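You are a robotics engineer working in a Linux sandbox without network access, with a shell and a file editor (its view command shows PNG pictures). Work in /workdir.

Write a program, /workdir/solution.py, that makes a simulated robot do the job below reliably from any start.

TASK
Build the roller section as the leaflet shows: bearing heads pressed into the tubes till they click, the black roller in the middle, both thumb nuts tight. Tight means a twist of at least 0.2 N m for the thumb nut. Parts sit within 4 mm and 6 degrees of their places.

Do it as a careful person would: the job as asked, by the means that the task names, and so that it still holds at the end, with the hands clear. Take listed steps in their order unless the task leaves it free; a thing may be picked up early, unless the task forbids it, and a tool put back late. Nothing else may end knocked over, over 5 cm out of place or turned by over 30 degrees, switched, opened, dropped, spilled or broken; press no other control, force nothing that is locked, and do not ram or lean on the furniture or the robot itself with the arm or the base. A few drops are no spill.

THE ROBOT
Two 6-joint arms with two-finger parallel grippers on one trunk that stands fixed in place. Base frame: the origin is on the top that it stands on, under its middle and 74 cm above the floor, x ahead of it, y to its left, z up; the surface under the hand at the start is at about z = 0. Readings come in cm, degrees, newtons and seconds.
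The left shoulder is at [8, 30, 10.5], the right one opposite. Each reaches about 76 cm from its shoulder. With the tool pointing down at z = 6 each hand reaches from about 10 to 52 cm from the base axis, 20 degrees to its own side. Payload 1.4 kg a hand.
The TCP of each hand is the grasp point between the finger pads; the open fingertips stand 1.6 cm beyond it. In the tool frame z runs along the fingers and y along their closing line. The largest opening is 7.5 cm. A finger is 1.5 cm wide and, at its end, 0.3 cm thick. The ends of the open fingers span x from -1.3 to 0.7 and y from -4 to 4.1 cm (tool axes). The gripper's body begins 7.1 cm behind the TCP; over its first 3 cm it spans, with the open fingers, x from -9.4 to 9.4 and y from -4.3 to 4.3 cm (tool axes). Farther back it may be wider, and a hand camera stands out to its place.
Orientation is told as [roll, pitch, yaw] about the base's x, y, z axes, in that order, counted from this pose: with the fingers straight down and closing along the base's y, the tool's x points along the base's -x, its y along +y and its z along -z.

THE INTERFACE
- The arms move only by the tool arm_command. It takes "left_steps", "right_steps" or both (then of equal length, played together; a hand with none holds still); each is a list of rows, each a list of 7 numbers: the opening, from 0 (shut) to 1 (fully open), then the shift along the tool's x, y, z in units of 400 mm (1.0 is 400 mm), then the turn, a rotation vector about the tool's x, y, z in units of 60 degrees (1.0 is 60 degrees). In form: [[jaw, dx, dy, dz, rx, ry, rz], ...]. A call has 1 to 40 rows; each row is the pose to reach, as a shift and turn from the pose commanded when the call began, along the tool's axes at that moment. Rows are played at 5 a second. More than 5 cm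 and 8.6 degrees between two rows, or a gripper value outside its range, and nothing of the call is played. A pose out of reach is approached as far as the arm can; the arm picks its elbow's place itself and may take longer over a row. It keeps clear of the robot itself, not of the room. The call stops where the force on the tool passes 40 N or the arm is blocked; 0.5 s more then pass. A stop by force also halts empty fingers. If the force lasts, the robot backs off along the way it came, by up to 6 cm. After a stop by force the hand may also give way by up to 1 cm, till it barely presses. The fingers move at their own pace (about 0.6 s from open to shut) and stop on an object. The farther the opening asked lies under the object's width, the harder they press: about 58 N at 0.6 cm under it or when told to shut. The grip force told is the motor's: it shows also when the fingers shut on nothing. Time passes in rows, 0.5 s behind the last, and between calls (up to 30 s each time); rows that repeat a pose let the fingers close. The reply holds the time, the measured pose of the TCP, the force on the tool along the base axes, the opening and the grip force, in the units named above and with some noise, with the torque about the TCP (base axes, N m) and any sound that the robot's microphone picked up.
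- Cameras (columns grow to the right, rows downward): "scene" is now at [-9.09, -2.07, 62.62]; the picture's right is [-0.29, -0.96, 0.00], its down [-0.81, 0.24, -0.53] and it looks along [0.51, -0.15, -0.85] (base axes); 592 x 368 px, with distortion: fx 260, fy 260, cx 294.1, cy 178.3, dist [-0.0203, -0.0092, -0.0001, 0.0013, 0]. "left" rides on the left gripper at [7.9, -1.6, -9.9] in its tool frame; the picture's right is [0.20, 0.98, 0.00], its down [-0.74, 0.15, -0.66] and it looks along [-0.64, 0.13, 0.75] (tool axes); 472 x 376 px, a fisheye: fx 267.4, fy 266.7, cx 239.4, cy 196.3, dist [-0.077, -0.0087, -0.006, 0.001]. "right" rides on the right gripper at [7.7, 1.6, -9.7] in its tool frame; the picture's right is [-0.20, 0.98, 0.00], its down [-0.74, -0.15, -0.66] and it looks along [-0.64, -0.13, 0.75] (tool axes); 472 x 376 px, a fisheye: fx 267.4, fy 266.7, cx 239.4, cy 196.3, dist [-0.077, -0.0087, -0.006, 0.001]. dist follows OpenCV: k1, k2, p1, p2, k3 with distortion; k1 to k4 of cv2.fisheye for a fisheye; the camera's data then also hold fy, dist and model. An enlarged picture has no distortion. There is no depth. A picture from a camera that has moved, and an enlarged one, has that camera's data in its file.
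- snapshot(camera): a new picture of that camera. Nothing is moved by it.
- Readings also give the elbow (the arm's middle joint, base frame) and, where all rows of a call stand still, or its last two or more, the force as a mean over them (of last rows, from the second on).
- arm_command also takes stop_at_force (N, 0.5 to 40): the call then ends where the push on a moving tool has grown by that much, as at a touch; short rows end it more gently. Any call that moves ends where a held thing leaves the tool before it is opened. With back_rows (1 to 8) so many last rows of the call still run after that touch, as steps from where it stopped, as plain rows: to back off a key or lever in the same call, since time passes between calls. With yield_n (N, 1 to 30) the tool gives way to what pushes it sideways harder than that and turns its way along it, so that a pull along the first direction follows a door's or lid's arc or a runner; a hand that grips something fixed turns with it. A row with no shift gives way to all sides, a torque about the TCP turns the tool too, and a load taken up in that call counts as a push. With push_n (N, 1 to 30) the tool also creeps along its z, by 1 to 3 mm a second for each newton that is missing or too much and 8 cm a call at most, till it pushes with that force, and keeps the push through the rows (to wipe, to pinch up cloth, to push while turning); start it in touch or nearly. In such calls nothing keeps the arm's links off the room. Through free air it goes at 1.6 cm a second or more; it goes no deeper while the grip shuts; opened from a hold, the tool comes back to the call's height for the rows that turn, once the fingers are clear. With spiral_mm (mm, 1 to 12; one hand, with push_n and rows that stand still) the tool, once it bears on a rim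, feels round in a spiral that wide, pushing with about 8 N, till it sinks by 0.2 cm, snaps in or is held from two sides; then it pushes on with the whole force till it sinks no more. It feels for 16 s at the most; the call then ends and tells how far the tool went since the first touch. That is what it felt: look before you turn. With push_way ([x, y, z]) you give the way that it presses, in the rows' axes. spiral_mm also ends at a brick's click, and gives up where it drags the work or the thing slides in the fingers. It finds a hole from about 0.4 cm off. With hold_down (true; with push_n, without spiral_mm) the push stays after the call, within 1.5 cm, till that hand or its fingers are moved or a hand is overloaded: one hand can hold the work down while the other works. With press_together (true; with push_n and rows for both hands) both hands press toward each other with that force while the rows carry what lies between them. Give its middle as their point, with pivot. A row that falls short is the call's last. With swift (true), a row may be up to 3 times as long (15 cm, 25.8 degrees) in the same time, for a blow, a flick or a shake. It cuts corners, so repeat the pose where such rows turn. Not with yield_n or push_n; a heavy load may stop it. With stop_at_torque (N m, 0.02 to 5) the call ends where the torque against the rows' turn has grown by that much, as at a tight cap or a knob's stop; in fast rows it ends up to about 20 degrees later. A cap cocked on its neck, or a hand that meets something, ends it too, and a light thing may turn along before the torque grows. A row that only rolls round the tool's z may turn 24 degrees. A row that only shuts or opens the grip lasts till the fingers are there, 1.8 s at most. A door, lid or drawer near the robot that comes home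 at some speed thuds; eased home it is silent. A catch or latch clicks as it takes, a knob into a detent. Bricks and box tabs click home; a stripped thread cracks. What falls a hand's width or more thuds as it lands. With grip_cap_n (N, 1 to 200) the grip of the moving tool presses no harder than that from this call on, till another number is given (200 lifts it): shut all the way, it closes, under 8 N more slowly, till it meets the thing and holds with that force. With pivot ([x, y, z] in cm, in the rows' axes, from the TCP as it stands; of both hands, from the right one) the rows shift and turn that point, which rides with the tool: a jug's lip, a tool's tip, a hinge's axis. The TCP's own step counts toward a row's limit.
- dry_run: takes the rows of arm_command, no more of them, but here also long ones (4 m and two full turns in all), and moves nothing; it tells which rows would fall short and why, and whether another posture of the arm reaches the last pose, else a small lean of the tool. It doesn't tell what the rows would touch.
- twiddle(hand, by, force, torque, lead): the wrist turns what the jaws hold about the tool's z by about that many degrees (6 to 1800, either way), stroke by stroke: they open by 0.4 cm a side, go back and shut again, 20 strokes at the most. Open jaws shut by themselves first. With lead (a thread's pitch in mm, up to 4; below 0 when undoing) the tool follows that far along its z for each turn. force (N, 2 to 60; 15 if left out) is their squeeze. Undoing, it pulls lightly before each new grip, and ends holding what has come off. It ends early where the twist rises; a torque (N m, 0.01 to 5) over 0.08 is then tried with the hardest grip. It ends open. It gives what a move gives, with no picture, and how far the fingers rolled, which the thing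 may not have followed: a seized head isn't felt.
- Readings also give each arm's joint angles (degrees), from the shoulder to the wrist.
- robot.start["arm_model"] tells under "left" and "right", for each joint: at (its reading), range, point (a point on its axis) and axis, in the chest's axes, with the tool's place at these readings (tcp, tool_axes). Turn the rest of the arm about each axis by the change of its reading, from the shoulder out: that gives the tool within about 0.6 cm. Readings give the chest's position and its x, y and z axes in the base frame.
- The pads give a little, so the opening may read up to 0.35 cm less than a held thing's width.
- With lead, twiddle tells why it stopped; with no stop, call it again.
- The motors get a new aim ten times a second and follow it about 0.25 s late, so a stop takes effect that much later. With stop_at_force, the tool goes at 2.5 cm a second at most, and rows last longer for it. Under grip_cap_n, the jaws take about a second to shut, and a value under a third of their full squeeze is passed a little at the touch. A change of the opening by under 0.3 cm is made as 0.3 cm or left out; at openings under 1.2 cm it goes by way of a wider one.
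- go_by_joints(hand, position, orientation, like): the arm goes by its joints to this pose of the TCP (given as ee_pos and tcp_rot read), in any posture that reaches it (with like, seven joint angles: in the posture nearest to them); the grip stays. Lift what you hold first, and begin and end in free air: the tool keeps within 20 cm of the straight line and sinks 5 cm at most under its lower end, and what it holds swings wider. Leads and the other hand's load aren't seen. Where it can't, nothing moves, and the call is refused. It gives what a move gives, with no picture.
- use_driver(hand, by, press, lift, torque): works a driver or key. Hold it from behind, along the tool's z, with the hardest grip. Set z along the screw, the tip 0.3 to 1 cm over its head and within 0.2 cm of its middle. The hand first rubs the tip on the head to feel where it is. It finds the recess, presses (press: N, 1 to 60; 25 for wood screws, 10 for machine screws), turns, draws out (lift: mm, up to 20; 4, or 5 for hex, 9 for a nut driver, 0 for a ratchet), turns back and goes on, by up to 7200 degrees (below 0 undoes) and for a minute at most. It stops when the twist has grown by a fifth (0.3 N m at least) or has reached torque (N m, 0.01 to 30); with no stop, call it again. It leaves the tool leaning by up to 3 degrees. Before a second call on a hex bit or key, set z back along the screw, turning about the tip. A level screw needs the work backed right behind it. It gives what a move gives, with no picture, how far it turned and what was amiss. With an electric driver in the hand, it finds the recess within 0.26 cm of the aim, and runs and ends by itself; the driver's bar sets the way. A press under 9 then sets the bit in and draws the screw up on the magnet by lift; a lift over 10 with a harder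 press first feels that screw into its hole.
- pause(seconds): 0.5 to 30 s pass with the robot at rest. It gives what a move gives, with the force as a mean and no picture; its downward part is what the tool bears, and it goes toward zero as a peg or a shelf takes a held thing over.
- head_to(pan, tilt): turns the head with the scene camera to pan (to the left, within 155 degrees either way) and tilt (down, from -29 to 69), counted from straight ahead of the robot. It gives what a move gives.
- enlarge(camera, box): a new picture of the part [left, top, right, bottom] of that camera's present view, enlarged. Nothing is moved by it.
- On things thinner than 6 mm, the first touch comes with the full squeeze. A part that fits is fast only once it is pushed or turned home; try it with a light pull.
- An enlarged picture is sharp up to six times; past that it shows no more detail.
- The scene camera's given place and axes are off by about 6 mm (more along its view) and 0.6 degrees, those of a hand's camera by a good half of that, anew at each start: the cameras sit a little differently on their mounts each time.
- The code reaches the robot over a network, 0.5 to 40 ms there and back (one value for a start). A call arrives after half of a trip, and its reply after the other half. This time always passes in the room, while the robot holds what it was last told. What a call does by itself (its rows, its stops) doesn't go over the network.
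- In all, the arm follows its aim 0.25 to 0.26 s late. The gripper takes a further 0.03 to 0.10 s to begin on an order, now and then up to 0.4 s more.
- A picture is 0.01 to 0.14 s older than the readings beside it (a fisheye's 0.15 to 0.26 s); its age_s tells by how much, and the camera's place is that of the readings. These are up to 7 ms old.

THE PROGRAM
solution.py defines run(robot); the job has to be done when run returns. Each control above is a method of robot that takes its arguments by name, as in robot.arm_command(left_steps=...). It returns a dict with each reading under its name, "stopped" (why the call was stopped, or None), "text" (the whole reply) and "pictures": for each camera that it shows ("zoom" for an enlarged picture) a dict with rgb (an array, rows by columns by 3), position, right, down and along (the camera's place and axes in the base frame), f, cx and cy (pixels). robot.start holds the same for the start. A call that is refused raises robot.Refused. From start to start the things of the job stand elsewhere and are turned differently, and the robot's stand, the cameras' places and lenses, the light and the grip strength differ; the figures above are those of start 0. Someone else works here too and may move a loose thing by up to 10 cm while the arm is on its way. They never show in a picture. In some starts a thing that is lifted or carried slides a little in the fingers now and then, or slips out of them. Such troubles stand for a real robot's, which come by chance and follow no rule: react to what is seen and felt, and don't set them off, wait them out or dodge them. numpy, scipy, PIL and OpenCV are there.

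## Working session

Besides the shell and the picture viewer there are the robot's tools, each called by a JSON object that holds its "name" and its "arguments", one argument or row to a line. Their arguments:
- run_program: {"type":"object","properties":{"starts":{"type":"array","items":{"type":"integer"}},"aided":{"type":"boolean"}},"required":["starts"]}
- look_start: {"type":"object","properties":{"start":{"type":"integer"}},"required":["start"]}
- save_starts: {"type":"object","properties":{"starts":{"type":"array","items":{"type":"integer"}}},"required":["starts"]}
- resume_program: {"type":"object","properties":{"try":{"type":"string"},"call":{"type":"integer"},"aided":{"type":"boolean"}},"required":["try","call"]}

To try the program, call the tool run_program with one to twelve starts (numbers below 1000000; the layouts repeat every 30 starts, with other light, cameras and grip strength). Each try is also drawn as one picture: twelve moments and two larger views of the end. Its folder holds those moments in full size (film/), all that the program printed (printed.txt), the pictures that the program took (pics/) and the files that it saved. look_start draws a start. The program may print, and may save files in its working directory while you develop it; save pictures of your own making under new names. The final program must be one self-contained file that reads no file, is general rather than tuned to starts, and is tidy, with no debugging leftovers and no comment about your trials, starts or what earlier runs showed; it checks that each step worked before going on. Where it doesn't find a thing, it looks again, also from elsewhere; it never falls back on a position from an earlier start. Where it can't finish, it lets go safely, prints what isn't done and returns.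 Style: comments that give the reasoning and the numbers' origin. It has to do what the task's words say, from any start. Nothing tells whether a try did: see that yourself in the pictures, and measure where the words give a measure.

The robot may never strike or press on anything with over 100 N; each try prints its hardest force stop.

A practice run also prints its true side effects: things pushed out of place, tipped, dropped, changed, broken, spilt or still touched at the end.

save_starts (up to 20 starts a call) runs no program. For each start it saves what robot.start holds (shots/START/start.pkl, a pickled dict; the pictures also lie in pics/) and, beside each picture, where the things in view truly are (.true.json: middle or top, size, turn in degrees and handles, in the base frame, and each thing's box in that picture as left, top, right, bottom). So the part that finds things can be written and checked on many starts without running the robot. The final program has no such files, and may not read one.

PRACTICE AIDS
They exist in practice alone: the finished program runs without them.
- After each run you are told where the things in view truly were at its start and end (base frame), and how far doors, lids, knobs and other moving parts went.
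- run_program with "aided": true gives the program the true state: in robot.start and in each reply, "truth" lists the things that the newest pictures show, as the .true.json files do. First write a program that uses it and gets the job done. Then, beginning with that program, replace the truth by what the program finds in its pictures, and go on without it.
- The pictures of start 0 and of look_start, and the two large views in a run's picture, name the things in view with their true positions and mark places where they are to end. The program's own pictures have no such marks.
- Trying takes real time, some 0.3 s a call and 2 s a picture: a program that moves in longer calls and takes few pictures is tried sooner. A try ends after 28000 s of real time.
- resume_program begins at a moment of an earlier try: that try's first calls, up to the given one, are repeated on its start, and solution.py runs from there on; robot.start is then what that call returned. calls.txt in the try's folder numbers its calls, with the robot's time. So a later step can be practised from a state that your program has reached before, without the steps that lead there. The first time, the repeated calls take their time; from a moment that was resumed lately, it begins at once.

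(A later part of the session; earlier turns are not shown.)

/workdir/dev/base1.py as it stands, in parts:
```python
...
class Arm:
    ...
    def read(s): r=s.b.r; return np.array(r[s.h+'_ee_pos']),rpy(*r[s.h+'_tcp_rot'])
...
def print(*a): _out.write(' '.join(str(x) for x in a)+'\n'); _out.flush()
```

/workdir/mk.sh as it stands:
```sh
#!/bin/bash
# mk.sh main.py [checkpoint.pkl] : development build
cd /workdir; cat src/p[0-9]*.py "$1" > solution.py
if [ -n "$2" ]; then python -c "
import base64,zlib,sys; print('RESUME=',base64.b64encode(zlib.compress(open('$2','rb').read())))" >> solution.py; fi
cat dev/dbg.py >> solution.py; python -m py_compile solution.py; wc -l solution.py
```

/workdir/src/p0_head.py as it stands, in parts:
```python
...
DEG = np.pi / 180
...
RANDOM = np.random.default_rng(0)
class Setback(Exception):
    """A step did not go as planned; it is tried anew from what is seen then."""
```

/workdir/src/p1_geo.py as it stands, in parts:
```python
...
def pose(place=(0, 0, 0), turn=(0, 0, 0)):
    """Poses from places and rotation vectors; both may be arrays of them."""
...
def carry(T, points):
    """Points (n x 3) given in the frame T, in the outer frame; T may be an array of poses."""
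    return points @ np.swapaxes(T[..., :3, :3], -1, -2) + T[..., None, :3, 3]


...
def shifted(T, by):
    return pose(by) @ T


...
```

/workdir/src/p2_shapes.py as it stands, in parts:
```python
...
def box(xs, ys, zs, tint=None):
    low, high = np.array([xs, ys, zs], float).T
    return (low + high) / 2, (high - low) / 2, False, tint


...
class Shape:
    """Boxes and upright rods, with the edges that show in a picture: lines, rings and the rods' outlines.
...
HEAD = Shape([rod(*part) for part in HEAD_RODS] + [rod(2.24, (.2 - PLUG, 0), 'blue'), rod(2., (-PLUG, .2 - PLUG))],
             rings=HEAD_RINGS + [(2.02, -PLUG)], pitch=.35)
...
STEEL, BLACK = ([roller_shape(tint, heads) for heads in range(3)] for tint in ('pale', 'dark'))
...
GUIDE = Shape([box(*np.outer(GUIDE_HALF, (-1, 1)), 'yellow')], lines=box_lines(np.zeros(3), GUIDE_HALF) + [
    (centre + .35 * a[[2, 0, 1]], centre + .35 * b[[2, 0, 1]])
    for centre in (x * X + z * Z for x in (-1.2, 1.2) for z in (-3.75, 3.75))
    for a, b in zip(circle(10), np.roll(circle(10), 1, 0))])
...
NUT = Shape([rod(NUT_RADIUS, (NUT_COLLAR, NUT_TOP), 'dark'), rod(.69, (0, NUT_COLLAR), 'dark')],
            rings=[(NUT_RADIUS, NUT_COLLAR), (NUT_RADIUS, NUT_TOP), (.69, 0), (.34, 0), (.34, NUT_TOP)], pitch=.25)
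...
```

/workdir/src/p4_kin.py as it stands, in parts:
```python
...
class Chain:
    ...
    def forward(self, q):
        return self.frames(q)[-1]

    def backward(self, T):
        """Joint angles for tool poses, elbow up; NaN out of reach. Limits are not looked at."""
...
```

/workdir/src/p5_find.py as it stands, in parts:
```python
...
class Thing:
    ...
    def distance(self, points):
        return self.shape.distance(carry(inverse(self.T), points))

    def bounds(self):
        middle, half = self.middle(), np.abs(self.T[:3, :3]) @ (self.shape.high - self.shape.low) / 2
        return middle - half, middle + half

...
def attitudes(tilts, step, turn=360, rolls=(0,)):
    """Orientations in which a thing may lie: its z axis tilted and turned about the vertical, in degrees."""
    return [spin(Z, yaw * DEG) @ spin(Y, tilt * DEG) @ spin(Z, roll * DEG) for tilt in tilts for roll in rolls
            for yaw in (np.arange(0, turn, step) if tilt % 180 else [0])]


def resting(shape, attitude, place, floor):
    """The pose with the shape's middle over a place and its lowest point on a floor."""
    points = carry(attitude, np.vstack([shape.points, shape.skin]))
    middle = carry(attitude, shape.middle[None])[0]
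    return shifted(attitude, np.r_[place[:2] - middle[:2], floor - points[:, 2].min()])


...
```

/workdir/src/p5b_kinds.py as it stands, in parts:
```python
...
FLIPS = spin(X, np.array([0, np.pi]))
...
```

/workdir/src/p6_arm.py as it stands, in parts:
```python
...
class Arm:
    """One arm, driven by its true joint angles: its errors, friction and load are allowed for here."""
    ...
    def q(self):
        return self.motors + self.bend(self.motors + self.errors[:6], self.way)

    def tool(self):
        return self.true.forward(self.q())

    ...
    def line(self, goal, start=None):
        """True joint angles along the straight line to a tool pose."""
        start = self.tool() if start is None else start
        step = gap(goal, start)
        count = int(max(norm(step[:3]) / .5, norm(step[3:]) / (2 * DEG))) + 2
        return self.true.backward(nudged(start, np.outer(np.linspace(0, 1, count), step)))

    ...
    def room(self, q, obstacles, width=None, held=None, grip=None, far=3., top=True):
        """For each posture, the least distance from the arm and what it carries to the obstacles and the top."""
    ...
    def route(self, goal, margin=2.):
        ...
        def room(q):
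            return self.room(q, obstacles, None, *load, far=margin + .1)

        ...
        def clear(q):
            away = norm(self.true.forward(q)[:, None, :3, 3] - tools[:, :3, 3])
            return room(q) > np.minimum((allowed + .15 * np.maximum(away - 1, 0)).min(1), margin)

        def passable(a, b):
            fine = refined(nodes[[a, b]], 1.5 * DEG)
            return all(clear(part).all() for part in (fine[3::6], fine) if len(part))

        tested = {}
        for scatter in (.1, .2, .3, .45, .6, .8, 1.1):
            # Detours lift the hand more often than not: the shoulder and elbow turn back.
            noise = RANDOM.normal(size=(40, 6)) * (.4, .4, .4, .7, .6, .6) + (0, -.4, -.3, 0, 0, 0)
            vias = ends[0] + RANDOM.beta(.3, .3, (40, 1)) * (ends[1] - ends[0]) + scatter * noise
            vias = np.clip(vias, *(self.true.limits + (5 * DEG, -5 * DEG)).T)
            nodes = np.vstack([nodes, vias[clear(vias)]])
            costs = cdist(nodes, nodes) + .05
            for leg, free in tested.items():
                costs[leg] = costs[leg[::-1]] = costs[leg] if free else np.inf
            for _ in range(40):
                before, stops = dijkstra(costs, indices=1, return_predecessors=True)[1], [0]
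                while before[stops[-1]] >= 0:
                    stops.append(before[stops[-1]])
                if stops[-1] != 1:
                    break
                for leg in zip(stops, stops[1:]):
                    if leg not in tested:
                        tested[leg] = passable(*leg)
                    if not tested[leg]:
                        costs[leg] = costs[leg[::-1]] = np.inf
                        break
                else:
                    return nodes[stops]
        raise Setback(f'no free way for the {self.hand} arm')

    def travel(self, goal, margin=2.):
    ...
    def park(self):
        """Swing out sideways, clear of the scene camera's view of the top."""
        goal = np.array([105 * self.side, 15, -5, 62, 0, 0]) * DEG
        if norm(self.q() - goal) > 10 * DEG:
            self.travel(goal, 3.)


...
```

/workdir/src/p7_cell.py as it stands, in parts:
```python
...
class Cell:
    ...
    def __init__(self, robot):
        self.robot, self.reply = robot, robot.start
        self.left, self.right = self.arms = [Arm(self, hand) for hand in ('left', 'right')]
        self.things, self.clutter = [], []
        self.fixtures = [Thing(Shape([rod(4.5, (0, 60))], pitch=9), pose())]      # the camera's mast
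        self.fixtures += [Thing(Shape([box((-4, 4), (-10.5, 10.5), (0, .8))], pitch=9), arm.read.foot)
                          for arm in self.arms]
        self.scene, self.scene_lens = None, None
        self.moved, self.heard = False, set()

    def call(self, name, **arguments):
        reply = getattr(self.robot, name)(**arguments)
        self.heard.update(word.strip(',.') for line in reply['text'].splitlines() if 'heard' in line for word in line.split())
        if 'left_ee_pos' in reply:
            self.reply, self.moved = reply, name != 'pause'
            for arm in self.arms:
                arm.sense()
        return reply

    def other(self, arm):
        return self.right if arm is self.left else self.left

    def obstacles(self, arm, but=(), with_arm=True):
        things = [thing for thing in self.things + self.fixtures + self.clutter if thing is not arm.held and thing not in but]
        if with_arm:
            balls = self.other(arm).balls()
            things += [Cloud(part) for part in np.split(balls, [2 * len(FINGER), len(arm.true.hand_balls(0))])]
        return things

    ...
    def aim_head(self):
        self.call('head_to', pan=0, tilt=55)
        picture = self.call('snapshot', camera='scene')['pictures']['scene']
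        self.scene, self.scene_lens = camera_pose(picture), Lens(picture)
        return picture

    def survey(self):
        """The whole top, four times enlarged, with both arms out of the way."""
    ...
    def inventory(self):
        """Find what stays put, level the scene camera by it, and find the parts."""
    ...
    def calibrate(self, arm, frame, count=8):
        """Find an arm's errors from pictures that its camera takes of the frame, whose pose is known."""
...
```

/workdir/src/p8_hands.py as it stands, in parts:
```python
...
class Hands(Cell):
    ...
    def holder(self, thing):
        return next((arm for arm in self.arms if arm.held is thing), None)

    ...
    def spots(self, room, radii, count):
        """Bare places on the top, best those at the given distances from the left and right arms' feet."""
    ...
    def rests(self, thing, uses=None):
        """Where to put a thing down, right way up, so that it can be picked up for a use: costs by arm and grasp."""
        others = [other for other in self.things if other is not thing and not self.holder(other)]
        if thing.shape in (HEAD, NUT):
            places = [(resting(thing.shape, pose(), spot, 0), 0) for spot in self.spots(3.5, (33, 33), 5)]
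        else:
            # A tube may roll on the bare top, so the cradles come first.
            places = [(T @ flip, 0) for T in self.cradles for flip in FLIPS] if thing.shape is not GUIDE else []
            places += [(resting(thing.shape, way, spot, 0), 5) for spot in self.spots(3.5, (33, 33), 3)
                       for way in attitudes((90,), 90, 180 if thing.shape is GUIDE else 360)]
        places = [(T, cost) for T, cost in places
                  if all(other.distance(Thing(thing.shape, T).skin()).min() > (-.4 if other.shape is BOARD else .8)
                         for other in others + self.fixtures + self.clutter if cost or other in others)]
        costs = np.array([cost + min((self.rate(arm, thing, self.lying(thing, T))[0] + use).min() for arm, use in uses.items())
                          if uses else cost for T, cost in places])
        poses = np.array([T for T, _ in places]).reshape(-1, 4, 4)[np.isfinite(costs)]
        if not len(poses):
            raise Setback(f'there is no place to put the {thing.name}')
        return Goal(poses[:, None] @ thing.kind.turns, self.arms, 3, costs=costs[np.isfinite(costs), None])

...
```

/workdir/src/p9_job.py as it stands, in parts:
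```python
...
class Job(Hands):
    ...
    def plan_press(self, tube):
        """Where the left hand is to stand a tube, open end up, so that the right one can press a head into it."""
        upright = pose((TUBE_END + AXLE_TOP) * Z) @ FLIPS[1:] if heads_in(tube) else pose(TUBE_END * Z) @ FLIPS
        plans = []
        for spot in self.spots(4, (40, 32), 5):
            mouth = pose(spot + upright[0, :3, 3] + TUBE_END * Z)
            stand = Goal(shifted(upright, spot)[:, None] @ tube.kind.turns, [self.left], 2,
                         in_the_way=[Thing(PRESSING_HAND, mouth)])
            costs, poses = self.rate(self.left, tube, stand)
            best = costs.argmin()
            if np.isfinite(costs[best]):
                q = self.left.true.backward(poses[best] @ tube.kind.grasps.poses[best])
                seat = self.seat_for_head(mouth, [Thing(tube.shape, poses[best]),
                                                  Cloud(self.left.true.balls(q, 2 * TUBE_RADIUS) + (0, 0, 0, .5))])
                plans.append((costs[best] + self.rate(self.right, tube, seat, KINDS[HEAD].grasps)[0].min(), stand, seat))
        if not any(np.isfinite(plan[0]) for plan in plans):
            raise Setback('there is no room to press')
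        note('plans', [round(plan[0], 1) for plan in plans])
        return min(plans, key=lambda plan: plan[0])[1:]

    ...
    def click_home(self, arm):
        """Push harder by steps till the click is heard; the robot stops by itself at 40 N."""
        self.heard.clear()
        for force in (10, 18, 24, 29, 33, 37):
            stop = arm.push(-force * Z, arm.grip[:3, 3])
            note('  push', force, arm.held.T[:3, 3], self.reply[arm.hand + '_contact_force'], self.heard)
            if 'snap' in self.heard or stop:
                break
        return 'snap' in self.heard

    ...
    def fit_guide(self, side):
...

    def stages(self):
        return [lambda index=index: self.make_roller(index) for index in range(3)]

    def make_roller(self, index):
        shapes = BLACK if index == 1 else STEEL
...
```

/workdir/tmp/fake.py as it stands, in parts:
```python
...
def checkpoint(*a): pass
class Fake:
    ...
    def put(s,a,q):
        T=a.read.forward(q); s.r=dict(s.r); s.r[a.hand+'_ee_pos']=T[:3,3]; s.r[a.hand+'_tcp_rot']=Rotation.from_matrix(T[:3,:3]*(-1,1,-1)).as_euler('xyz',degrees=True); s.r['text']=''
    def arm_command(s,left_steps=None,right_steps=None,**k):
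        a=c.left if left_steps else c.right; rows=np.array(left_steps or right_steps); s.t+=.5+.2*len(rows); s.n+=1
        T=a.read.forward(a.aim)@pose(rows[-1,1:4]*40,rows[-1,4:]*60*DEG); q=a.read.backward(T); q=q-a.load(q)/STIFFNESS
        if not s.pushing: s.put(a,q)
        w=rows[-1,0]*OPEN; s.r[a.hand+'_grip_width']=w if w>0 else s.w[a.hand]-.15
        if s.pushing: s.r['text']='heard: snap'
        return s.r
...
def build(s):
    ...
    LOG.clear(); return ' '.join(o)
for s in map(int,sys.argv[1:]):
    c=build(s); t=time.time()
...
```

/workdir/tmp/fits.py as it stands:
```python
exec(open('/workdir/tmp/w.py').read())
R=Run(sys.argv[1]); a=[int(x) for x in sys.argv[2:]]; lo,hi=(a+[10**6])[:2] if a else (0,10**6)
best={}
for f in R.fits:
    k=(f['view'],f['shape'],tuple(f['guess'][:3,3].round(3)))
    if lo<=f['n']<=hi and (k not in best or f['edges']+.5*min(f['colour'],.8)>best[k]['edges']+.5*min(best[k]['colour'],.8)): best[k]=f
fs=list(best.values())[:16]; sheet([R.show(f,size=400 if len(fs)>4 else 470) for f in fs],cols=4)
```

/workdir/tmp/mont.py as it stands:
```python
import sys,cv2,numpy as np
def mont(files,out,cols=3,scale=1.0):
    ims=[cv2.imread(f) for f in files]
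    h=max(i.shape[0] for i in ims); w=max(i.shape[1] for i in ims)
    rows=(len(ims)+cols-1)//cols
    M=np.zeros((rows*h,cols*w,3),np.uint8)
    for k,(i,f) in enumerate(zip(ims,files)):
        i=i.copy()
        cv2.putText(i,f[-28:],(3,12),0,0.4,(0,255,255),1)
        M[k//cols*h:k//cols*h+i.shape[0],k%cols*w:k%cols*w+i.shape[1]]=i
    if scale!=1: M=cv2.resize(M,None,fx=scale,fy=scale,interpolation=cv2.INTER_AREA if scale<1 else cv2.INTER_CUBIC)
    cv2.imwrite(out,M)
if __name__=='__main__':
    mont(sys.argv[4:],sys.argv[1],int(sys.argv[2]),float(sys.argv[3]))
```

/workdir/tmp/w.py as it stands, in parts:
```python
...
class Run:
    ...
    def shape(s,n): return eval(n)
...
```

```bash
cd /workdir && python - <<'E'
p='/workdir/src/p7_cell.py'; s=open(p).read()
s=s.replace("""        self.heard.update(word.strip(',.') for line in reply['text'].splitlines() if 'heard' in line for word in line.split())
""","""        self.heard += reply.get('heard') or ''
""").replace("self.moved, self.heard = False, set()","self.moved, self.heard = False, ''")
open(p,'w').write(s)
p='/workdir/src/p9_job.py'; s=open(p).read()
s=s.replace("self.heard.clear()","self.heard = ''").replace("[round(plan[0], 1) for plan in plans]","np.array([plan[0] for plan in plans])")
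open(p,'w').write(s)
p='/workdir/src/p8_hands.py'; s=open(p).read()
a=s.index("        others = [other for other in self.things if other is not thing and not self.holder(other)]")
b=s.index("        costs = np.array([cost + min((self.rate")
s=s[:a]+'''        others = [other for other in self.things + self.fixtures + self.clutter if other is not thing]

        def vacant(T):
            skin = carry(T, thing.shape.skin)
            return all(other.distance(skin).min() > (-.4 if other in self.boards else .8) for other in others)

        if thing.shape in (HEAD, NUT):
            places = [(resting(thing.shape, pose(), spot, 0), 0) for spot in self.spots(3.5, (33, 33), 5)]
        else:
            places = [(resting(thing.shape, way, spot, 0), 5) for spot in self.spots(3.5, (33, 33), 3)
                      for way in attitudes((90,), 90, 180 if thing.shape is GUIDE else 360)]
        if thing.shape in STEEL + BLACK:        # a tube may roll on the bare top, so the cradles come first
            for cradle in self.cradles:
                for flip in FLIPS:
                    places += [(T, 0) for T in cradle @ flip @ pose(np.outer((0, -1.5, 1.5), Z)) if vacant(T)][:1]
        places = [(T, cost) for T, cost in places if vacant(T)]
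'''+s[b:]
open(p,'w').write(s)
p='/workdir/tmp/fake.py'; s=open(p).read()
s=s.replace("s.r['text']='heard: snap'","s.r=dict(s.r,heard='snap')").replace("; s.r['text']=''","; s.r['heard']=''")
open(p,'w').write(s)
E
export OMP_NUM_THREADS=1; (timeout 570 python tmp/fake.py 0 1 2 3 4 5 6 7 8 9 > tmp/o1.txt 2>&1 & timeout 570 python tmp/fake.py 10 11 12 13 14 15 16 17 18 19 > tmp/o2.txt 2>&1; wait); cat tmp/o1.txt tmp/o2.txt | cut -c1-420
```

```text
0 SETBACK no hand can get at the thumb nut sim 581 cpu 63 | ^Rh1 ^Lt2 vLt1 vRh2 | vLt4 ^Rh1 ^Lt2 vLt1 vRh3 vLt2 ^Lt2 vLt1 | | ^Rh1 ^Lt3 vLt1 vRh2 | vLt4 ^Rh1 ^Lt2 vLt1 vRh3 vLt2 ^Lt1 vLt1 | | ^Rh1 ^Lt2 vLt1 vRh2 | vLt4 ^Rh1 ^Lt2 vLt1 vRh3 vLt3 | ^Rg3 vRg1 ^Rg4 vRg1 ^Rn4 vRn8 ^Rd40
1 ok sim 613 cpu 58 | ^Rh1 ^Lt5 vLt1 vRh2 | vLt7 ^Rh1 ^Lt2 vLt1 vRh3 vLt2 ^Rt1 vRt0 | | ^Rh1 ^Lt4 vLt4 vRh2 | vLt9 ^Rh1 ^Lt2 vLt5 vRh3 vLt0 | | ^Rh1 ^Lt4 vLt1 vRh2 | vLt9 ^Lt2 vLt4 ^Rh2 ^Lt2 vLt1 vRh3 vLt3 | ^Rg4 vRg1 ^Rg4 vRg1 ^Rn4 vRn4 ^Rd20 ^Ln3 vLn4 ^Ld20
2 SETBACK no free way for the left arm sim 312 cpu 31 | ^Rh1 ^Lt2 vLt1 vRh2 | vLt4 ^Rh1 ^Lt3 vLt0 vRh3 vLt3 ^Lt2 vLt1 | | ^Rh1 ^Lt2 vLt1 vRh2 | vLt2 ^Rh1 ^Lt2 vLt0 vRh3 vLt2
3 SETBACK no free way for the left arm sim 275 cpu 32 | ^Rh1 ^Lt1 vLt1 vRh2 | vLt2 ^Rh1 ^Lt2 vLt0 vRh3 vLt2 ^Lt2 vLt1 | | ^Rh1 ^Lt1 vLt1 vRh2 | vLt2 ^Rh1 ^Lt1 vLt0
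4 SETBACK no free way for the left arm sim 26 cpu 6 | ^Rh1 ^Lt2 vLt1
5 SETBACK no hand can get at the thumb nut sim 592 cpu 54 | ^Rh1 ^Lt2 vLt1 vRh2 | vLt4 ^Rh1 ^Lt2 vLt1 vRh3 vLt2 ^Lt2 vLt1 | | ^Rh1 ^Lt3 vLt1 vRh2 | vLt4 ^Rh1 ^Lt2 vLt1 vRh3 vLt2 ^Lt2 vLt0 | | ^Rh1 ^Lt2 vLt1 vRh2 | vLt4 ^Rh1 ^Lt2 vLt1 vRh3 vLt3 | ^Rg4 vRg1 ^Rg4 vRg1 ^Rn4 vRn8 ^Rd40
6 ok sim 645 cpu 33 | ^Rh1 ^Lt2 vLt1 vRh2 | vLt3 ^Rh1 ^Lt2 vLt1 vRh3 vLt2 ^Lt2 vLt0 | | ^Rh1 ^Lt3 vLt1 vRh2 | vLt3 ^Rh1 ^Lt2 vLt1 vRh3 vLt1 ^Lt1 vLt0 | | ^Rh1 ^Lt2 vLt1 vRh2 | vLt3 ^Rh1 ^Lt2 vLt1 vRh3 vLt1 ^Lt1 vLt0 | ^Rg4 vRg1 ^Rg4 vRg1 ^Ln4 vLn7 ^Ld30 ^Ln3 vLn3 ^Ld10
7 SETBACK no free way for the left arm sim 230 cpu 15 | ^Rh1 ^Lt2 vLt0 vRh2 | vLt4 ^Rh1 ^Lt2 vLt1 vRh3 vLt2 ^Lt2 vLt0 | | ^Rh1 ^Lt2 vLt0 vRh2 | vLt3
8 SETBACK no free way for the left arm sim 392 cpu 25 | ^Rh1 ^Lt4 vLt1 vRh2 | vLt7 ^Rh1 ^Lt2 vLt2 vRh3 vLt2 ^Rt1 vRt0 | | ^Rh1 ^Lt1 vLt2 vRh2 | vLt3 ^Rh1 ^Lt2 vLt1 vRh3 vLt2 ^Rt1 vRt0 | | ^Rh1 ^Lt2 vLt2
9 SETBACK no free way for the left arm sim 28 cpu 3 | ^Rh1 ^Lt1 vLt1
10 SETBACK no free way for the left arm sim 28 cpu 10 | ^Rh1 ^Lt1 vLt1
11 ok sim 615 cpu 58 | ^Rh1 ^Lt2 vLt1 vRh2 | vLt4 ^Rh1 ^Lt2 vLt1 vRh3 vLt2 ^Lt2 vLt0 | | ^Rh1 ^Lt2 vLt1 vRh2 | vLt4 ^Rh1 ^Lt2 vLt1 vRh3 vLt1 ^Lt2 vLt0 | | ^Rh1 ^Lt2 vLt1 vRh2 | vLt4 ^Rh1 ^Lt2 vLt1 vRh3 vLt2 | ^Rg1 vRg1 ^Rg4 vRg1 ^Ln4 vLn7 ^Ld30 ^Ln3 vLn3 ^Ld10
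12 SETBACK no free way for the left arm sim 28 cpu 8 | ^Rh1 ^Lt1 vLt1
13 SETBACK no free way for the left arm sim 211 cpu 26 | ^Rh1 ^Lt2 vLt1 vRh2 | vLt2 ^Rh1 ^Lt2 vLt0 vRh3 vLt2 ^Rt1 vRt0 | | ^Rh1 ^Lt1 vLt1
14 SETBACK no free way for the right arm sim 115 cpu 20 | ^Rh1 ^Lt4 vLt1 vRh2 | vLt8 ^Rh1 ^Lt3 vLt1 vRh3
15 ok sim 632 cpu 57 | ^Rh1 ^Lt4 vLt2 vRh2 | vLt10 ^Rh1 ^Lt3 vLt3 vRh3 vLt3 ^Lt2 vLt0 | | ^Rh1 ^Lt1 vLt3 vRh2 | vLt5 ^Rh1 ^Lt4 vLt1 vRh3 vLt4 ^Lt1 vLt0 | | ^Rh1 ^Lt2 vLt3 vRh2 | vLt5 ^Rh1 ^Lt4 vLt1 vRh3 vLt4 ^Rt1 vRt0 | ^Rg4 vRg1 ^Rg4 vRg1 ^Rn4 vRn6 ^Rd30 ^Ln3 vLn4 ^Ld10
16 ok sim 611 cpu 55 | ^Rh1 ^Lt2 vLt1 vRh2 | vLt2 ^Rh1 ^Lt2 vLt0 vRh3 vLt3 | | ^Rh1 ^Lt2 vLt1 vRh2 | vLt2 ^Rh1 ^Lt2 vLt0 vRh3 vLt2 ^Lt1 vLt0 | | ^Rh1 ^Lt2 vLt1 vRh2 | vLt2 ^Rh1 ^Lt2 vLt0 vRh3 vLt1 | ^Rg4 vRg1 ^Rg5 vRg2 ^Ln3 vLn4 ^Ld20 ^Ln3 vLn2 ^Ld10
17 SETBACK no hand can get at the side guide sim 553 cpu 37 | ^Rh1 ^Lt2 vLt1 vRh2 | vLt3 ^Rh1 ^Lt2 vLt1 vRh3 vLt5 | | ^Rh1 ^Lt1 vLt1 vRh2 | vLt3 ^Rh1 ^Lt2 vLt1 vRh3 vLt2 ^Lt1 vLt0 | | ^Rh1 ^Lt2 vLt1 vRh2 | vLt3 ^Rh1 ^Lt2 vLt1 vRh3 vLt1 | ^Rg4 vRg1
18 SETBACK no free way for the left arm sim 219 cpu 14 | ^Rh1 ^Lt1 vLt1 vRh3 | vLt3 ^Rh1 ^Lt2 vLt1 vRh3 vLt2 ^Lt2 vLt0 | | ^Rh1 ^Lt1 vLt1
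19 SETBACK no hand can get at the thumb nut sim 602 cpu 30 | ^Rh1 ^Lt3 vLt1 vRh2 | vLt6 ^Rh1 ^Lt3 vLt1 vRh3 vLt3 ^Rt2 vRt0 | | ^Rh1 ^Lt3 vLt1 vRh2 | vLt6 ^Rh1 ^Lt3 vLt1 vRh3 vLt1 ^Rt1 vRt0 | | ^Rh1 ^Lt2 vLt1 vRh2 | vLt6 ^Rh1 ^Lt3 vLt1 vRh3 vLt4 | ^Rg4 vRg1 ^Rg4 vRg1 ^Rn4 vRn6 ^Rd30
```

```bash
cd /workdir && cat > tmp/g1.py <<'E'
src=open('/workdir/tmp/fake.py').read(); exec(src[:src.index('for s in map(int')])
VERB=False
_route=Arm.route
def route(s,goal,margin=2.):
    try: return _route(s,goal,margin)
    except Setback:
        ob=c.obstacles(s); load=(s.held.shape,s.grip) if s.held else (None,None); ends=np.array([s.q(),goal]); print(ends/DEG,s.true.forward(ends)[:,:3,3],c.other(s).tool()[:3,3],'bare',s.room(ends,[],None,*load))
        for o in ob:
            r=s.room(ends,[o],None,*load,top=False)
            if r.min()<2.5: print('  ',getattr(o,'name','cloud'),np.mean(o.bounds(),0),r)
        raise
Arm.route=route
for s in map(int,sys.argv[1:]):
    c=build(s)
    try: c.make_roller(0); print('ok')
    except Setback as e: print(e)
E
OMP_NUM_THREADS=1 python tmp/g1.py 4 9 10 12 14
```

```text
ok
[[-29.34  15.39  13.94  66.63   8.06  59.31]
 [-62.18  -5.96  61.44 -44.18 -27.54   4.26]] [[34.34 21.28  6.69]
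 [18.   -8.   11.5 ]] [ 26.57 -24.79   8.26] bare [3.  1.9]
   frame [33.5  -0.8   4.39] [3.   1.68]
   bearing head [ 21.5  -14.6    3.05] [3.   2.42]
no free way for the left arm
[[-35.23  18.97   9.21  68.28   7.62  55.41]
 [-58.28  -3.67  59.36 -43.97 -31.36   5.15]] [[34.14 17.48  6.69]
 [20.   -8.   11.5 ]] [ 40.67 -20.79   8.26] bare [3.  1.9]
   frame [35.   -3.8   4.39] [3.   2.34]
no free way for the left arm
[[-25.93  21.41   5.99  68.07   8.4   62.73]
 [-45.83  -5.6   60.5  -41.06 -43.5    8.61]] [[37.84 21.69  6.69]
 [24.   -4.   11.5 ]] [ 28.77 -22.99   8.26] bare [3.  1.9]
no free way for the left arm
[[-40.57  35.71 -17.17  72.36  -0.69  46.44]
 [-59.16   3.08  59.31 -63.41 -60.83  -1.76]] [[38.09  6.83  6.41]
 [12.   -8.   13.95]] [ 37.52 -38.37   8.19] bare [3. 2.]
   frame [ 25.7  -12.8    4.39] [3.   1.63]
no free way for the left arm
```

```bash
cd /workdir && python - <<'E'
p='/workdir/src/p6_arm.py'; s=open(p).read()
s=s.replace('''        tested = {}
        for scatter in (.1, .2, .3, .45, .6, .8, 1.1):
            # Detours lift the hand more often than not: the shoulder and elbow turn back.
            noise = RANDOM.normal(size=(40, 6)) * (.4, .4, .4, .7, .6, .6) + (0, -.4, -.3, 0, 0, 0)
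            vias = ends[0] + RANDOM.beta(.3, .3, (40, 1)) * (ends[1] - ends[0]) + scatter * noise
            vias = np.clip(vias, *(self.true.limits + (5 * DEG, -5 * DEG)).T)
''','''        tested = {}
        for scatter in (.1, .2, .3, .45, .6, .8, 1.1):
            # Detours lift the hand more often than not: the shoulder and elbow turn back.
            noise = RANDOM.normal(size=(40, 6)) * (.4, .4, .4, .7, .6, .6) + (0, -.4, -.3, 0, 0, 0)
            vias = ends[0] + RANDOM.beta(.3, .3, (40, 1)) * (ends[1] - ends[0]) + scatter * noise
            lifted = self.true.backward(shifted(tools, 30 * scatter * Z))
            vias = np.clip(np.vstack([vias, lifted[np.isfinite(lifted).all(1)]]), *(self.true.limits + (5 * DEG, -5 * DEG)).T)
''')
s=s.replace('''        raise Setback(f'no free way for the {self.hand} arm')
''','''        if margin < 1:
            raise Setback(f'no free way for the {self.hand} arm')
        return self.route(goal, .6 * margin)
''')
s=s.replace("allowed + .15 * np.maximum","allowed + .07 * margin * np.maximum")
open(p,'w').write(s)
p='/workdir/src/p9_job.py'; s=open(p).read()
s=s.replace('''    def stages(self):
        return [lambda index=index: self.make_roller(index) for index in range(3)]

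''','')
open(p,'w').write(s)
E
OMP_NUM_THREADS=1 python tmp/g1.py 4 9 10 12 14
cat > dev/x6.py <<'E'
def run(robot):
    c=Job(robot); c.fixtures.append(Thing(Shape([box((52,70),(-60,60),(0,30)),box((15,56),(-60,60),(0,6))],pitch=9),pose()))
    c.aim_head(); c.inventory(); c.fixtures.pop()
    for a in c.arms:
        c.calibrate(a,c.frame); a.park()
    checkpoint(c,'calibrated')
    for i in range(3): c.make_roller(i)
    for side in (1,-1): c.fit_guide(side); checkpoint(c,'guide')
    for a in c.arms: a.park()
    c.survey(); checkpoint(c,'guides')
E
./mk.sh dev/x6.py
```

```text
ok
ok
ok
ok
ok
1902 solution.py
```

{"name": "run_program", "arguments": {
  "starts": [0,6,11],
  "aided": true
}}

```text
start 0: the program ran to its end; ended at 705 s after 398 calls; force stops 0; side effects: bed tube1 is still touched; picture: runs/019_start0/film.png
truly, at the start (base frame, cm): roller frame middle [39.2, -6.9, 4.4], turned -92.0 degrees; steel roller tube middle [45.9, 14.6, 3.7], turned 2.0 degrees; rubber roller tube middle [29.9, 14.0, 3.7], turned 2.0 degrees; steel roller tube middle [37.9, 14.3, 3.7], turned 2.0 degrees; side guide middle [29.4, -40.9, 2.4], turned 98.0 degrees; side guide middle [37.9, -50.7, 2.1], turned 113.0 degrees; bearing head middle [48.0, -22.8, 3.1], turned -136.0 degrees; bearing head middle [48.1, -34.1, 3.1], turned -168.0 degrees; bearing head middle [39.2, -24.6, 3.1], turned -107.0 degrees; bearing head middle [38.0, -33.5, 3.1], turned 90.0 degrees; bearing head middle [30.0, -25.7, 3.1], turned 90.0 degrees; bearing head middle [30.0, -33.5, 3.1], turned 90.0 degrees; thumb nut middle [28.9, 34.0, 1.2], turned -170.0 degrees; thumb nut middle [30.1, 24.5, 2.1], turned 92.0 degrees; bearing board middle [37.5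, -35.5, 0.6], turned -90.0 degrees; tube board middle [37.3, 19.8, 1.8], turned -88.0 degrees
truly, at the end (base frame, cm): roller frame middle [39.2, -6.9, 4.4], turned -92.0 degrees; steel roller tube middle [45.8, 14.6, 3.7], turned 2.0 degrees; rubber roller tube middle [39.1, -6.6, 6.2], turned -1.0 degrees; steel roller tube middle [46.7, -7.2, 4.1], turned -2.0 degrees; side guide middle [29.4, -40.9, 2.4], turned 98.0 degrees; side guide middle [37.9, -50.7, 2.1], turned 113.0 degrees; bearing head middle [38.9, -13.6, 6.1], turned -1.0 degrees; bearing head middle [48.1, -34.1, 3.1], turned -168.0 degrees; bearing head middle [39.3, 0.4, 6.3], turned 7.0 degrees; bearing head middle [38.0, -33.5, 3.1], turned 90.0 degrees; bearing head middle [47.0, -0.2, 4.1], turned -2.0 degrees; thumb nut middle [28.9, 34.0, 1.2], turned -169.0 degrees; leaflet middle [63.5, -8.0, 13.3], turned -90.0 degrees; bearing board middle [37.5, -35.5, 0.6], turned -90.0 degrees; tube board middle [37.3, 19.7, 1.8], turned -88.0 degrees
Traceback (most recent call last):
  File "solution.py", line 1899, in run
    try: _run(_Proxy(robot))
         ~~~~^^^^^^^^^^^^^^^
  File "solution.py", line 1827, in run
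    for i in range(3): c.make_roller(i)
                       ~~~~~~~~~~~~~^^^
  File "solution.py", line 1816, in make_roller
    self.lay_roller(tube, index)
    ~~~~~~~~~~~~~~~^^^^^^^^^^^^^
  File "solution.py", line 1754, in lay_roller
    raise Setback('the roller does not sink into its notches')
_sol.Setback: the roller does not sink into its notches

start 6: the program ran to its end; ended at 164 s after 82 calls; force stops 0; side effects: bed head00 is still touched; bed tube2 is still touched; picture: runs/019_start6/film.png
truly, at the start (base frame, cm): roller frame middle [28.5, -6.9, 4.4], turned -81.0 degrees; steel roller tube middle [40.8, 14.0, 3.7], turned 0.0 degrees; rubber roller tube middle [24.8, 14.0, 3.7], turned 0.0 degrees; steel roller tube middle [32.8, 14.0, 3.7], turned 0.0 degrees; side guide middle [33.0, -40.7, 2.4], turned -90.0 degrees; side guide middle [35.4, -52.1, 1.2], turned -90.0 degrees; bearing head middle [44.0, -26.9, 3.1], turned 3.0 degrees; bearing head middle [40.1, -35.2, 3.1], turned -111.0 degrees; bearing head middle [33.0, -25.7, 3.1], turned 90.0 degrees; bearing head middle [33.0, -33.5, 3.1], turned 90.0 degrees; bearing head middle [19.8, -23.2, 3.1], turned 176.0 degrees; bearing head middle [25.0, -33.5, 3.1], turned 90.0 degrees; thumb nut middle [27.9, 32.7, 2.1], turned -146.0 degrees; thumb nut middle [28.4, 26.5, 2.1], turned 66.0 degrees; bearing board middle [32.5, -35.5, 0.6], turned -90.0 degrees; tube board middle [32.5, 19.5, 1.8], turned -90.0 degrees
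truly, at the end (base frame, cm): roller frame middle [28.5, -6.9, 4.4], turned -81.0 degrees; steel roller tube middle [40.8, 14.0, 3.7], turned 0.0 degrees; rubber roller tube middle [24.8, 14.0, 3.7], turned 0.0 degrees; steel roller tube middle [32.7, 14.1, 6.3], turned 8.0 degrees; side guide middle [33.0, -40.7, 2.4], turned -90.0 degrees; side guide middle [35.4, -52.1, 1.2], turned -90.0 degrees; bearing head middle [43.9, -27.0, 5.9], turned 3.0 degrees; bearing head middle [40.1, -35.2, 3.1], turned -111.0 degrees; bearing head middle [33.0, -25.7, 3.1], turned 90.0 degrees; bearing head middle [33.0, -33.5, 3.1], turned 90.0 degrees; bearing head middle [19.8, -23.2, 3.1], turned 176.0 degrees; bearing head middle [25.0, -33.5, 3.1], turned 90.0 degrees; thumb nut middle [27.9, 32.7, 2.1], turned -146.0 degrees; thumb nut middle [28.4, 26.5, 2.1], turned 66.0 degrees; tube board middle [32.5, 19.5, 1.8], turned -90.0 degrees; bearing board middle [32.5, -35.5, 0.6], turned -90.0 degrees
 line 1468, in travel
    arm.travel(q)
    ~~~~~~~~~~^^^
  File "solution.py", line 1105, in travel
    self.follow(self.route(goal, margin), .7 if self.held else 1.)
                ~~~~~~~~~~^^^^^^^^^^^^^^
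  File "solution.py", line 1099, in route
    return self.route(goal, .6 * margin)
           ~~~~~~~~~~^^^^^^^^^^^^^^^^^^^
  File "solution.py", line 1099, in route
    return self.route(goal, .6 * margin)
           ~~~~~~~~~~^^^^^^^^^^^^^^^^^^^
  File "solution.py", line 1098, in route
    raise Setback(f'no free way for the {self.hand} arm')
_sol.Setback: no free way for the left arm

start 11: the program ran to its end; ended at 185 s after 92 calls; force stops 0; side effects: bed tube2 is still touched; bed head20 is still touched; picture: runs/019_start11/film.png
truly, at the start (base frame, cm): roller frame middle [34.4, -5.6, 4.4], turned -88.0 degrees; steel roller tube middle [46.2, 16.0, 3.7], turned 3.0 degrees; rubber roller tube middle [30.2, 15.2, 3.7], turned 3.0 degrees; steel roller tube middle [38.2, 15.6, 3.7], turned 3.0 degrees; side guide middle [35.6, -40.3, 2.4], turned -100.0 degrees; side guide middle [42.4, -48.7, 2.4], turned -121.0 degrees; bearing head middle [47.8, -24.4, 3.1], turned -144.0 degrees; bearing head middle [44.7, -34.6, 3.1], turned 80.0 degrees; bearing head middle [38.2, -25.5, 3.1], turned 80.0 degrees; bearing head middle [36.9, -33.2, 3.1], turned 80.0 degrees; bearing head middle [30.4, -24.1, 3.1], turned 80.0 degrees; bearing head middle [29.0, -31.8, 3.1], turned 80.0 degrees; thumb nut middle [36.3, 32.6, 2.1], turned -11.0 degrees; thumb nut middle [30.4, 25.7, 2.1], turned 93.0 degrees; bearing board middle [36.0, -35.0, 0.6], turned -100.0 degrees; tube board middle [37.6, 21.1, 1.8], turned -87.0 degrees
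truly, at the end (base frame, cm): roller frame middle [34.4, -5.6, 4.4], turned -88.0 degrees; steel roller tube middle [46.2, 16.0, 3.7], turned 3.0 degrees; rubber roller tube middle [30.2, 15.2, 3.7], turned 3.0 degrees; steel roller tube middle [17.9, -9.1, 6.6], turned -95.0 degrees; side guide middle [38.2, -38.7, 2.4], turned -100.0 degrees; side guide middle [42.4, -48.7, 2.4], turned -121.0 degrees; bearing head middle [47.8, -24.4, 3.1], turned -144.0 degrees; bearing head middle [44.7, -34.6, 3.1], turned 80.0 degrees; bearing head middle [38.2, -25.5, 3.1], turned 80.0 degrees; bearing head middle [36.9, -33.2, 3.1], turned 80.0 degrees; bearing head middle [17.9, -9.4, 15.2], turned 124.0 degrees; bearing head middle [29.0, -31.8, 3.1], turned 80.0 degrees; thumb nut middle [36.3, 32.5, 2.1], turned -11.0 degrees; bearing board middle [36.0, -35.0, 0.6], turned -100.0 degrees; tube board middle [37.6, 21.1, 1.8], turned -87.0 degrees; leaflet middle [63.1, -9.1, 13.3], turned -91.0 degrees
 1827, in run
    for i in range(3): c.make_roller(i)
                       ~~~~~~~~~~~~~^^^
  File "solution.py", line 1814, in make_roller
    self.press_head(tube)
    ~~~~~~~~~~~~~~~^^^^^^
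  File "solution.py", line 1704, in press_head
    T = self.line_up(right, tube, end, PLUG + .3, -PLUG * Z[None], spread(.4, 1))
  File "solution.py", line 1643, in line_up
    self.locate(view, base, doubt)
    ~~~~~~~~~~~^^^^^^^^^^^^^^^^^^^
  File "solution.py", line 1398, in locate
    raise Setback(f'the {thing.name} is not where it should be')
_sol.Setback: the steel tube is not where it should be
```

```bash
cd /workdir && f() { grep -v "settle\|^  \|^Trace\|cal \|push 1" runs/$1/out.txt | awk -F'[][|]' -v a=$2 -v b=$3 '$2>=a && $2<=b' | cut -c1-170; }; f 019_start6 70 999; echo; f 019_start11 80 999; echo; grep "CHECK\|laid\|snap\|entered" runs/019_start0/out.txt | cut -c1-150;  f 019_start0 355 999
```

```text
[70|143]   took bearing head 0.86 1.00 [-0.05 -0.02 -0.1 ]
[73|147]   sight bearing head 0.95 0.98 118 [-0.   -0.01 -0.11] 0.07 err[-0.21 -0.83  0.09] t1
[73|147] pick left steel tube [32.83 13.27  3.69] 1.05 2.33 [0.  0.  1.5] [-0.94  0.   -0.34]
[76|155]   sight steel tube 0.74 0.92 147 [ 0.07 -0.14 -0.07] 0.42 err[ 0.09 -0.87 -0.08] t90
[79|160]   took steel tube 4.96 5.00 [ 0.01 -0.07 -0.03]
[82|164]   sight steel tube 0.70 0.83 142 [ 0.09  0.03 -0.01] 0.21 err[ 0.06 -0.87  0.02] t90
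[82|164] hover left steel tube 2.14 [14.   9.   6.5]
[82|164] Traceback (most recent call last):
[82|164] real 199.33 cpu 49.06

[82|164]   sight steel tube 0.91 0.81 68 [ 0.16 -0.07 -0.06] 0.26 err[0.01 0.31 0.12] t90
[82|164] hover left steel tube 1.35 [18.  -9.   6.5]
[85|174]   sight steel tube 0.80 0.71 65 [-0.01  0.01 -0.02] 0.40 err[ 0.1   0.07 -0.14] t0
[89|181] hover right bearing head 2.26 [17.89 -8.98 12.78]
[92|185]   sight bearing head 0.95 0.91 121 [-0.01 -0.01  0.01] 0.11 err[ 0.03  0.24 -0.13] t1
[92|185]   sight steel tube 0.73 0.33 58 [0.12 0.09 0.22] 0.98 err[ 0.09  0.2  -0.1 ] t1
[92|185] Traceback (most recent call last):
[92|185] real 215.58 cpu 43.95

[64|138] CHECKPOINT calibrated
[99|198]   entered [-0.04 -0.01  0.23]
[102|202]   > arm_command heard: snap
[102|202]   push 24 [23.71 -6.76 12.52] [0.5, -0.2, 21.6] snap
[109|217] CHECKPOINT pressed 0
[151|295]   entered [-0.06  0.02  0.26]
[154|299]   > arm_command heard: snap
[154|299]   push 24 [23.41 -6.79 14.93] [0.9, -0.5, 20.3] snap
[161|314] CHECKPOINT pressed 0
[203|382]   laid [-0.02 -0.08 -0.03 -0.   -0.08 -0.01]
[206|387] CHECKPOINT laid 0
[240|447]   entered [-0.01 -0.04  0.2 ]
[243|451]   > arm_command heard: snap
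[243|451]   push 24 [23.48 -6.92 12.58] [1.4, 0.7, 21.0] snap
[250|466] CHECKPOINT pressed 1
[293|548]   entered [-0.02 -0.01  0.15]
[296|552]   > arm_command heard: snap
[296|552]   push 24 [23.26 -6.99 14.95] [0.8, 0.8, 21.8] snap
[303|567] CHECKPOINT pressed 1
[334|614]   laid [ 0.11  0.13  0.63 -0.14  0.14  0.96]
[365|653]   laid [0.14 0.55 1.74 0.23 0.55 1.37]
[377|671]   laid [0.15 0.4  1.77 0.08 0.44 0.72]
[397|700]   laid [0.06 0.27 1.79 0.13 0.29 0.94]
[355|639]   sight black tube 0.73 0.81 86 [ 0.01  0.02 -0.01] 0.24 err[ 0.52  0.06 -0.03] t88
[355|639]   sight frame 0.70 1.00 71 [ 0.14 -0.04 -0.16] 0.33 err[0.54 0.09 0.07] t0
[365|653]   sight black tube 0.77 0.83 83 [-0.06  0.06  0.08] 1.02 err[ 0.42  0.04 -0.1 ] t88
[365|653]   sight frame 0.74 1.00 64 [-0.2  -0.09 -0.14] 0.12 err[ 0.34 -0.01 -0.07] t0
[365|653]   laid [0.14 0.55 1.74 0.23 0.55 1.37]
[368|659]   sight black tube 0.79 0.81 83 [ 0.   -0.01 -0.01] 0.07 err[ 0.43 -0.05 -0.07] t88
[368|659]   sight frame 0.71 1.00 71 [ 0.06 -0.05  0.1 ] 0.11 err[ 0.4  -0.05  0.03] t0
[377|671]   sight black tube 0.75 0.84 84 [-0.05 -0.07  0.07] 1.46 err[ 0.53  0.08 -0.14] t86
[377|671]   sight frame 0.76 1.00 59 [ 0.01  0.12 -0.12] 0.14 err[ 0.42  0.07 -0.09] t0
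[377|671]   laid [0.15 0.4  1.77 0.08 0.44 0.72]
[380|677]   sight black tube 0.74 0.81 87 [-0.    0.01  0.  ] 0.08 err[ 0.36 -0.1   0.03] t89
[380|677]   sight frame 0.67 1.00 72 [-0.04 -0.2   0.21] 0.28 err[ 0.35 -0.12  0.11] t0
[389|688]   sight black tube 0.76 0.81 86 [ 0.  0. -0.] 0.04 err[ 0.31 -0.09  0.  ] t90
[389|688]   sight frame 0.70 1.00 75 [-0.02  0.01 -0.  ] 0.12 err[ 0.33 -0.1   0.11] t0
[397|700]   sight black tube 0.75 0.84 86 [-0.04 -0.01  0.07] 1.09 err[ 0.43  0.07 -0.23] t87
[397|700]   sight frame 0.72 1.00 58 [ 0.07  0.19 -0.22] 0.32 err[ 0.43  0.09 -0.1 ] t0
[397|700]   laid [0.06 0.27 1.79 0.13 0.29 0.94]
[398|705] Traceback (most recent call last):
[398|705] real 934.07 cpu 88.82
```

```bash
cd /workdir && export OMP_NUM_THREADS=1; python tmp/fits.py 019_start0 362 375; cp tmp/m.png tmp/ma.png; python tmp/fits.py 019_start11 85; cp tmp/m.png tmp/mb.png;  python tmp/fits.py 019_start6 74; python tmp/mont.py tmp/m.png 1 .85 tmp/ma.png tmp/mb.png tmp/m.png
```

```text
(no output)
```

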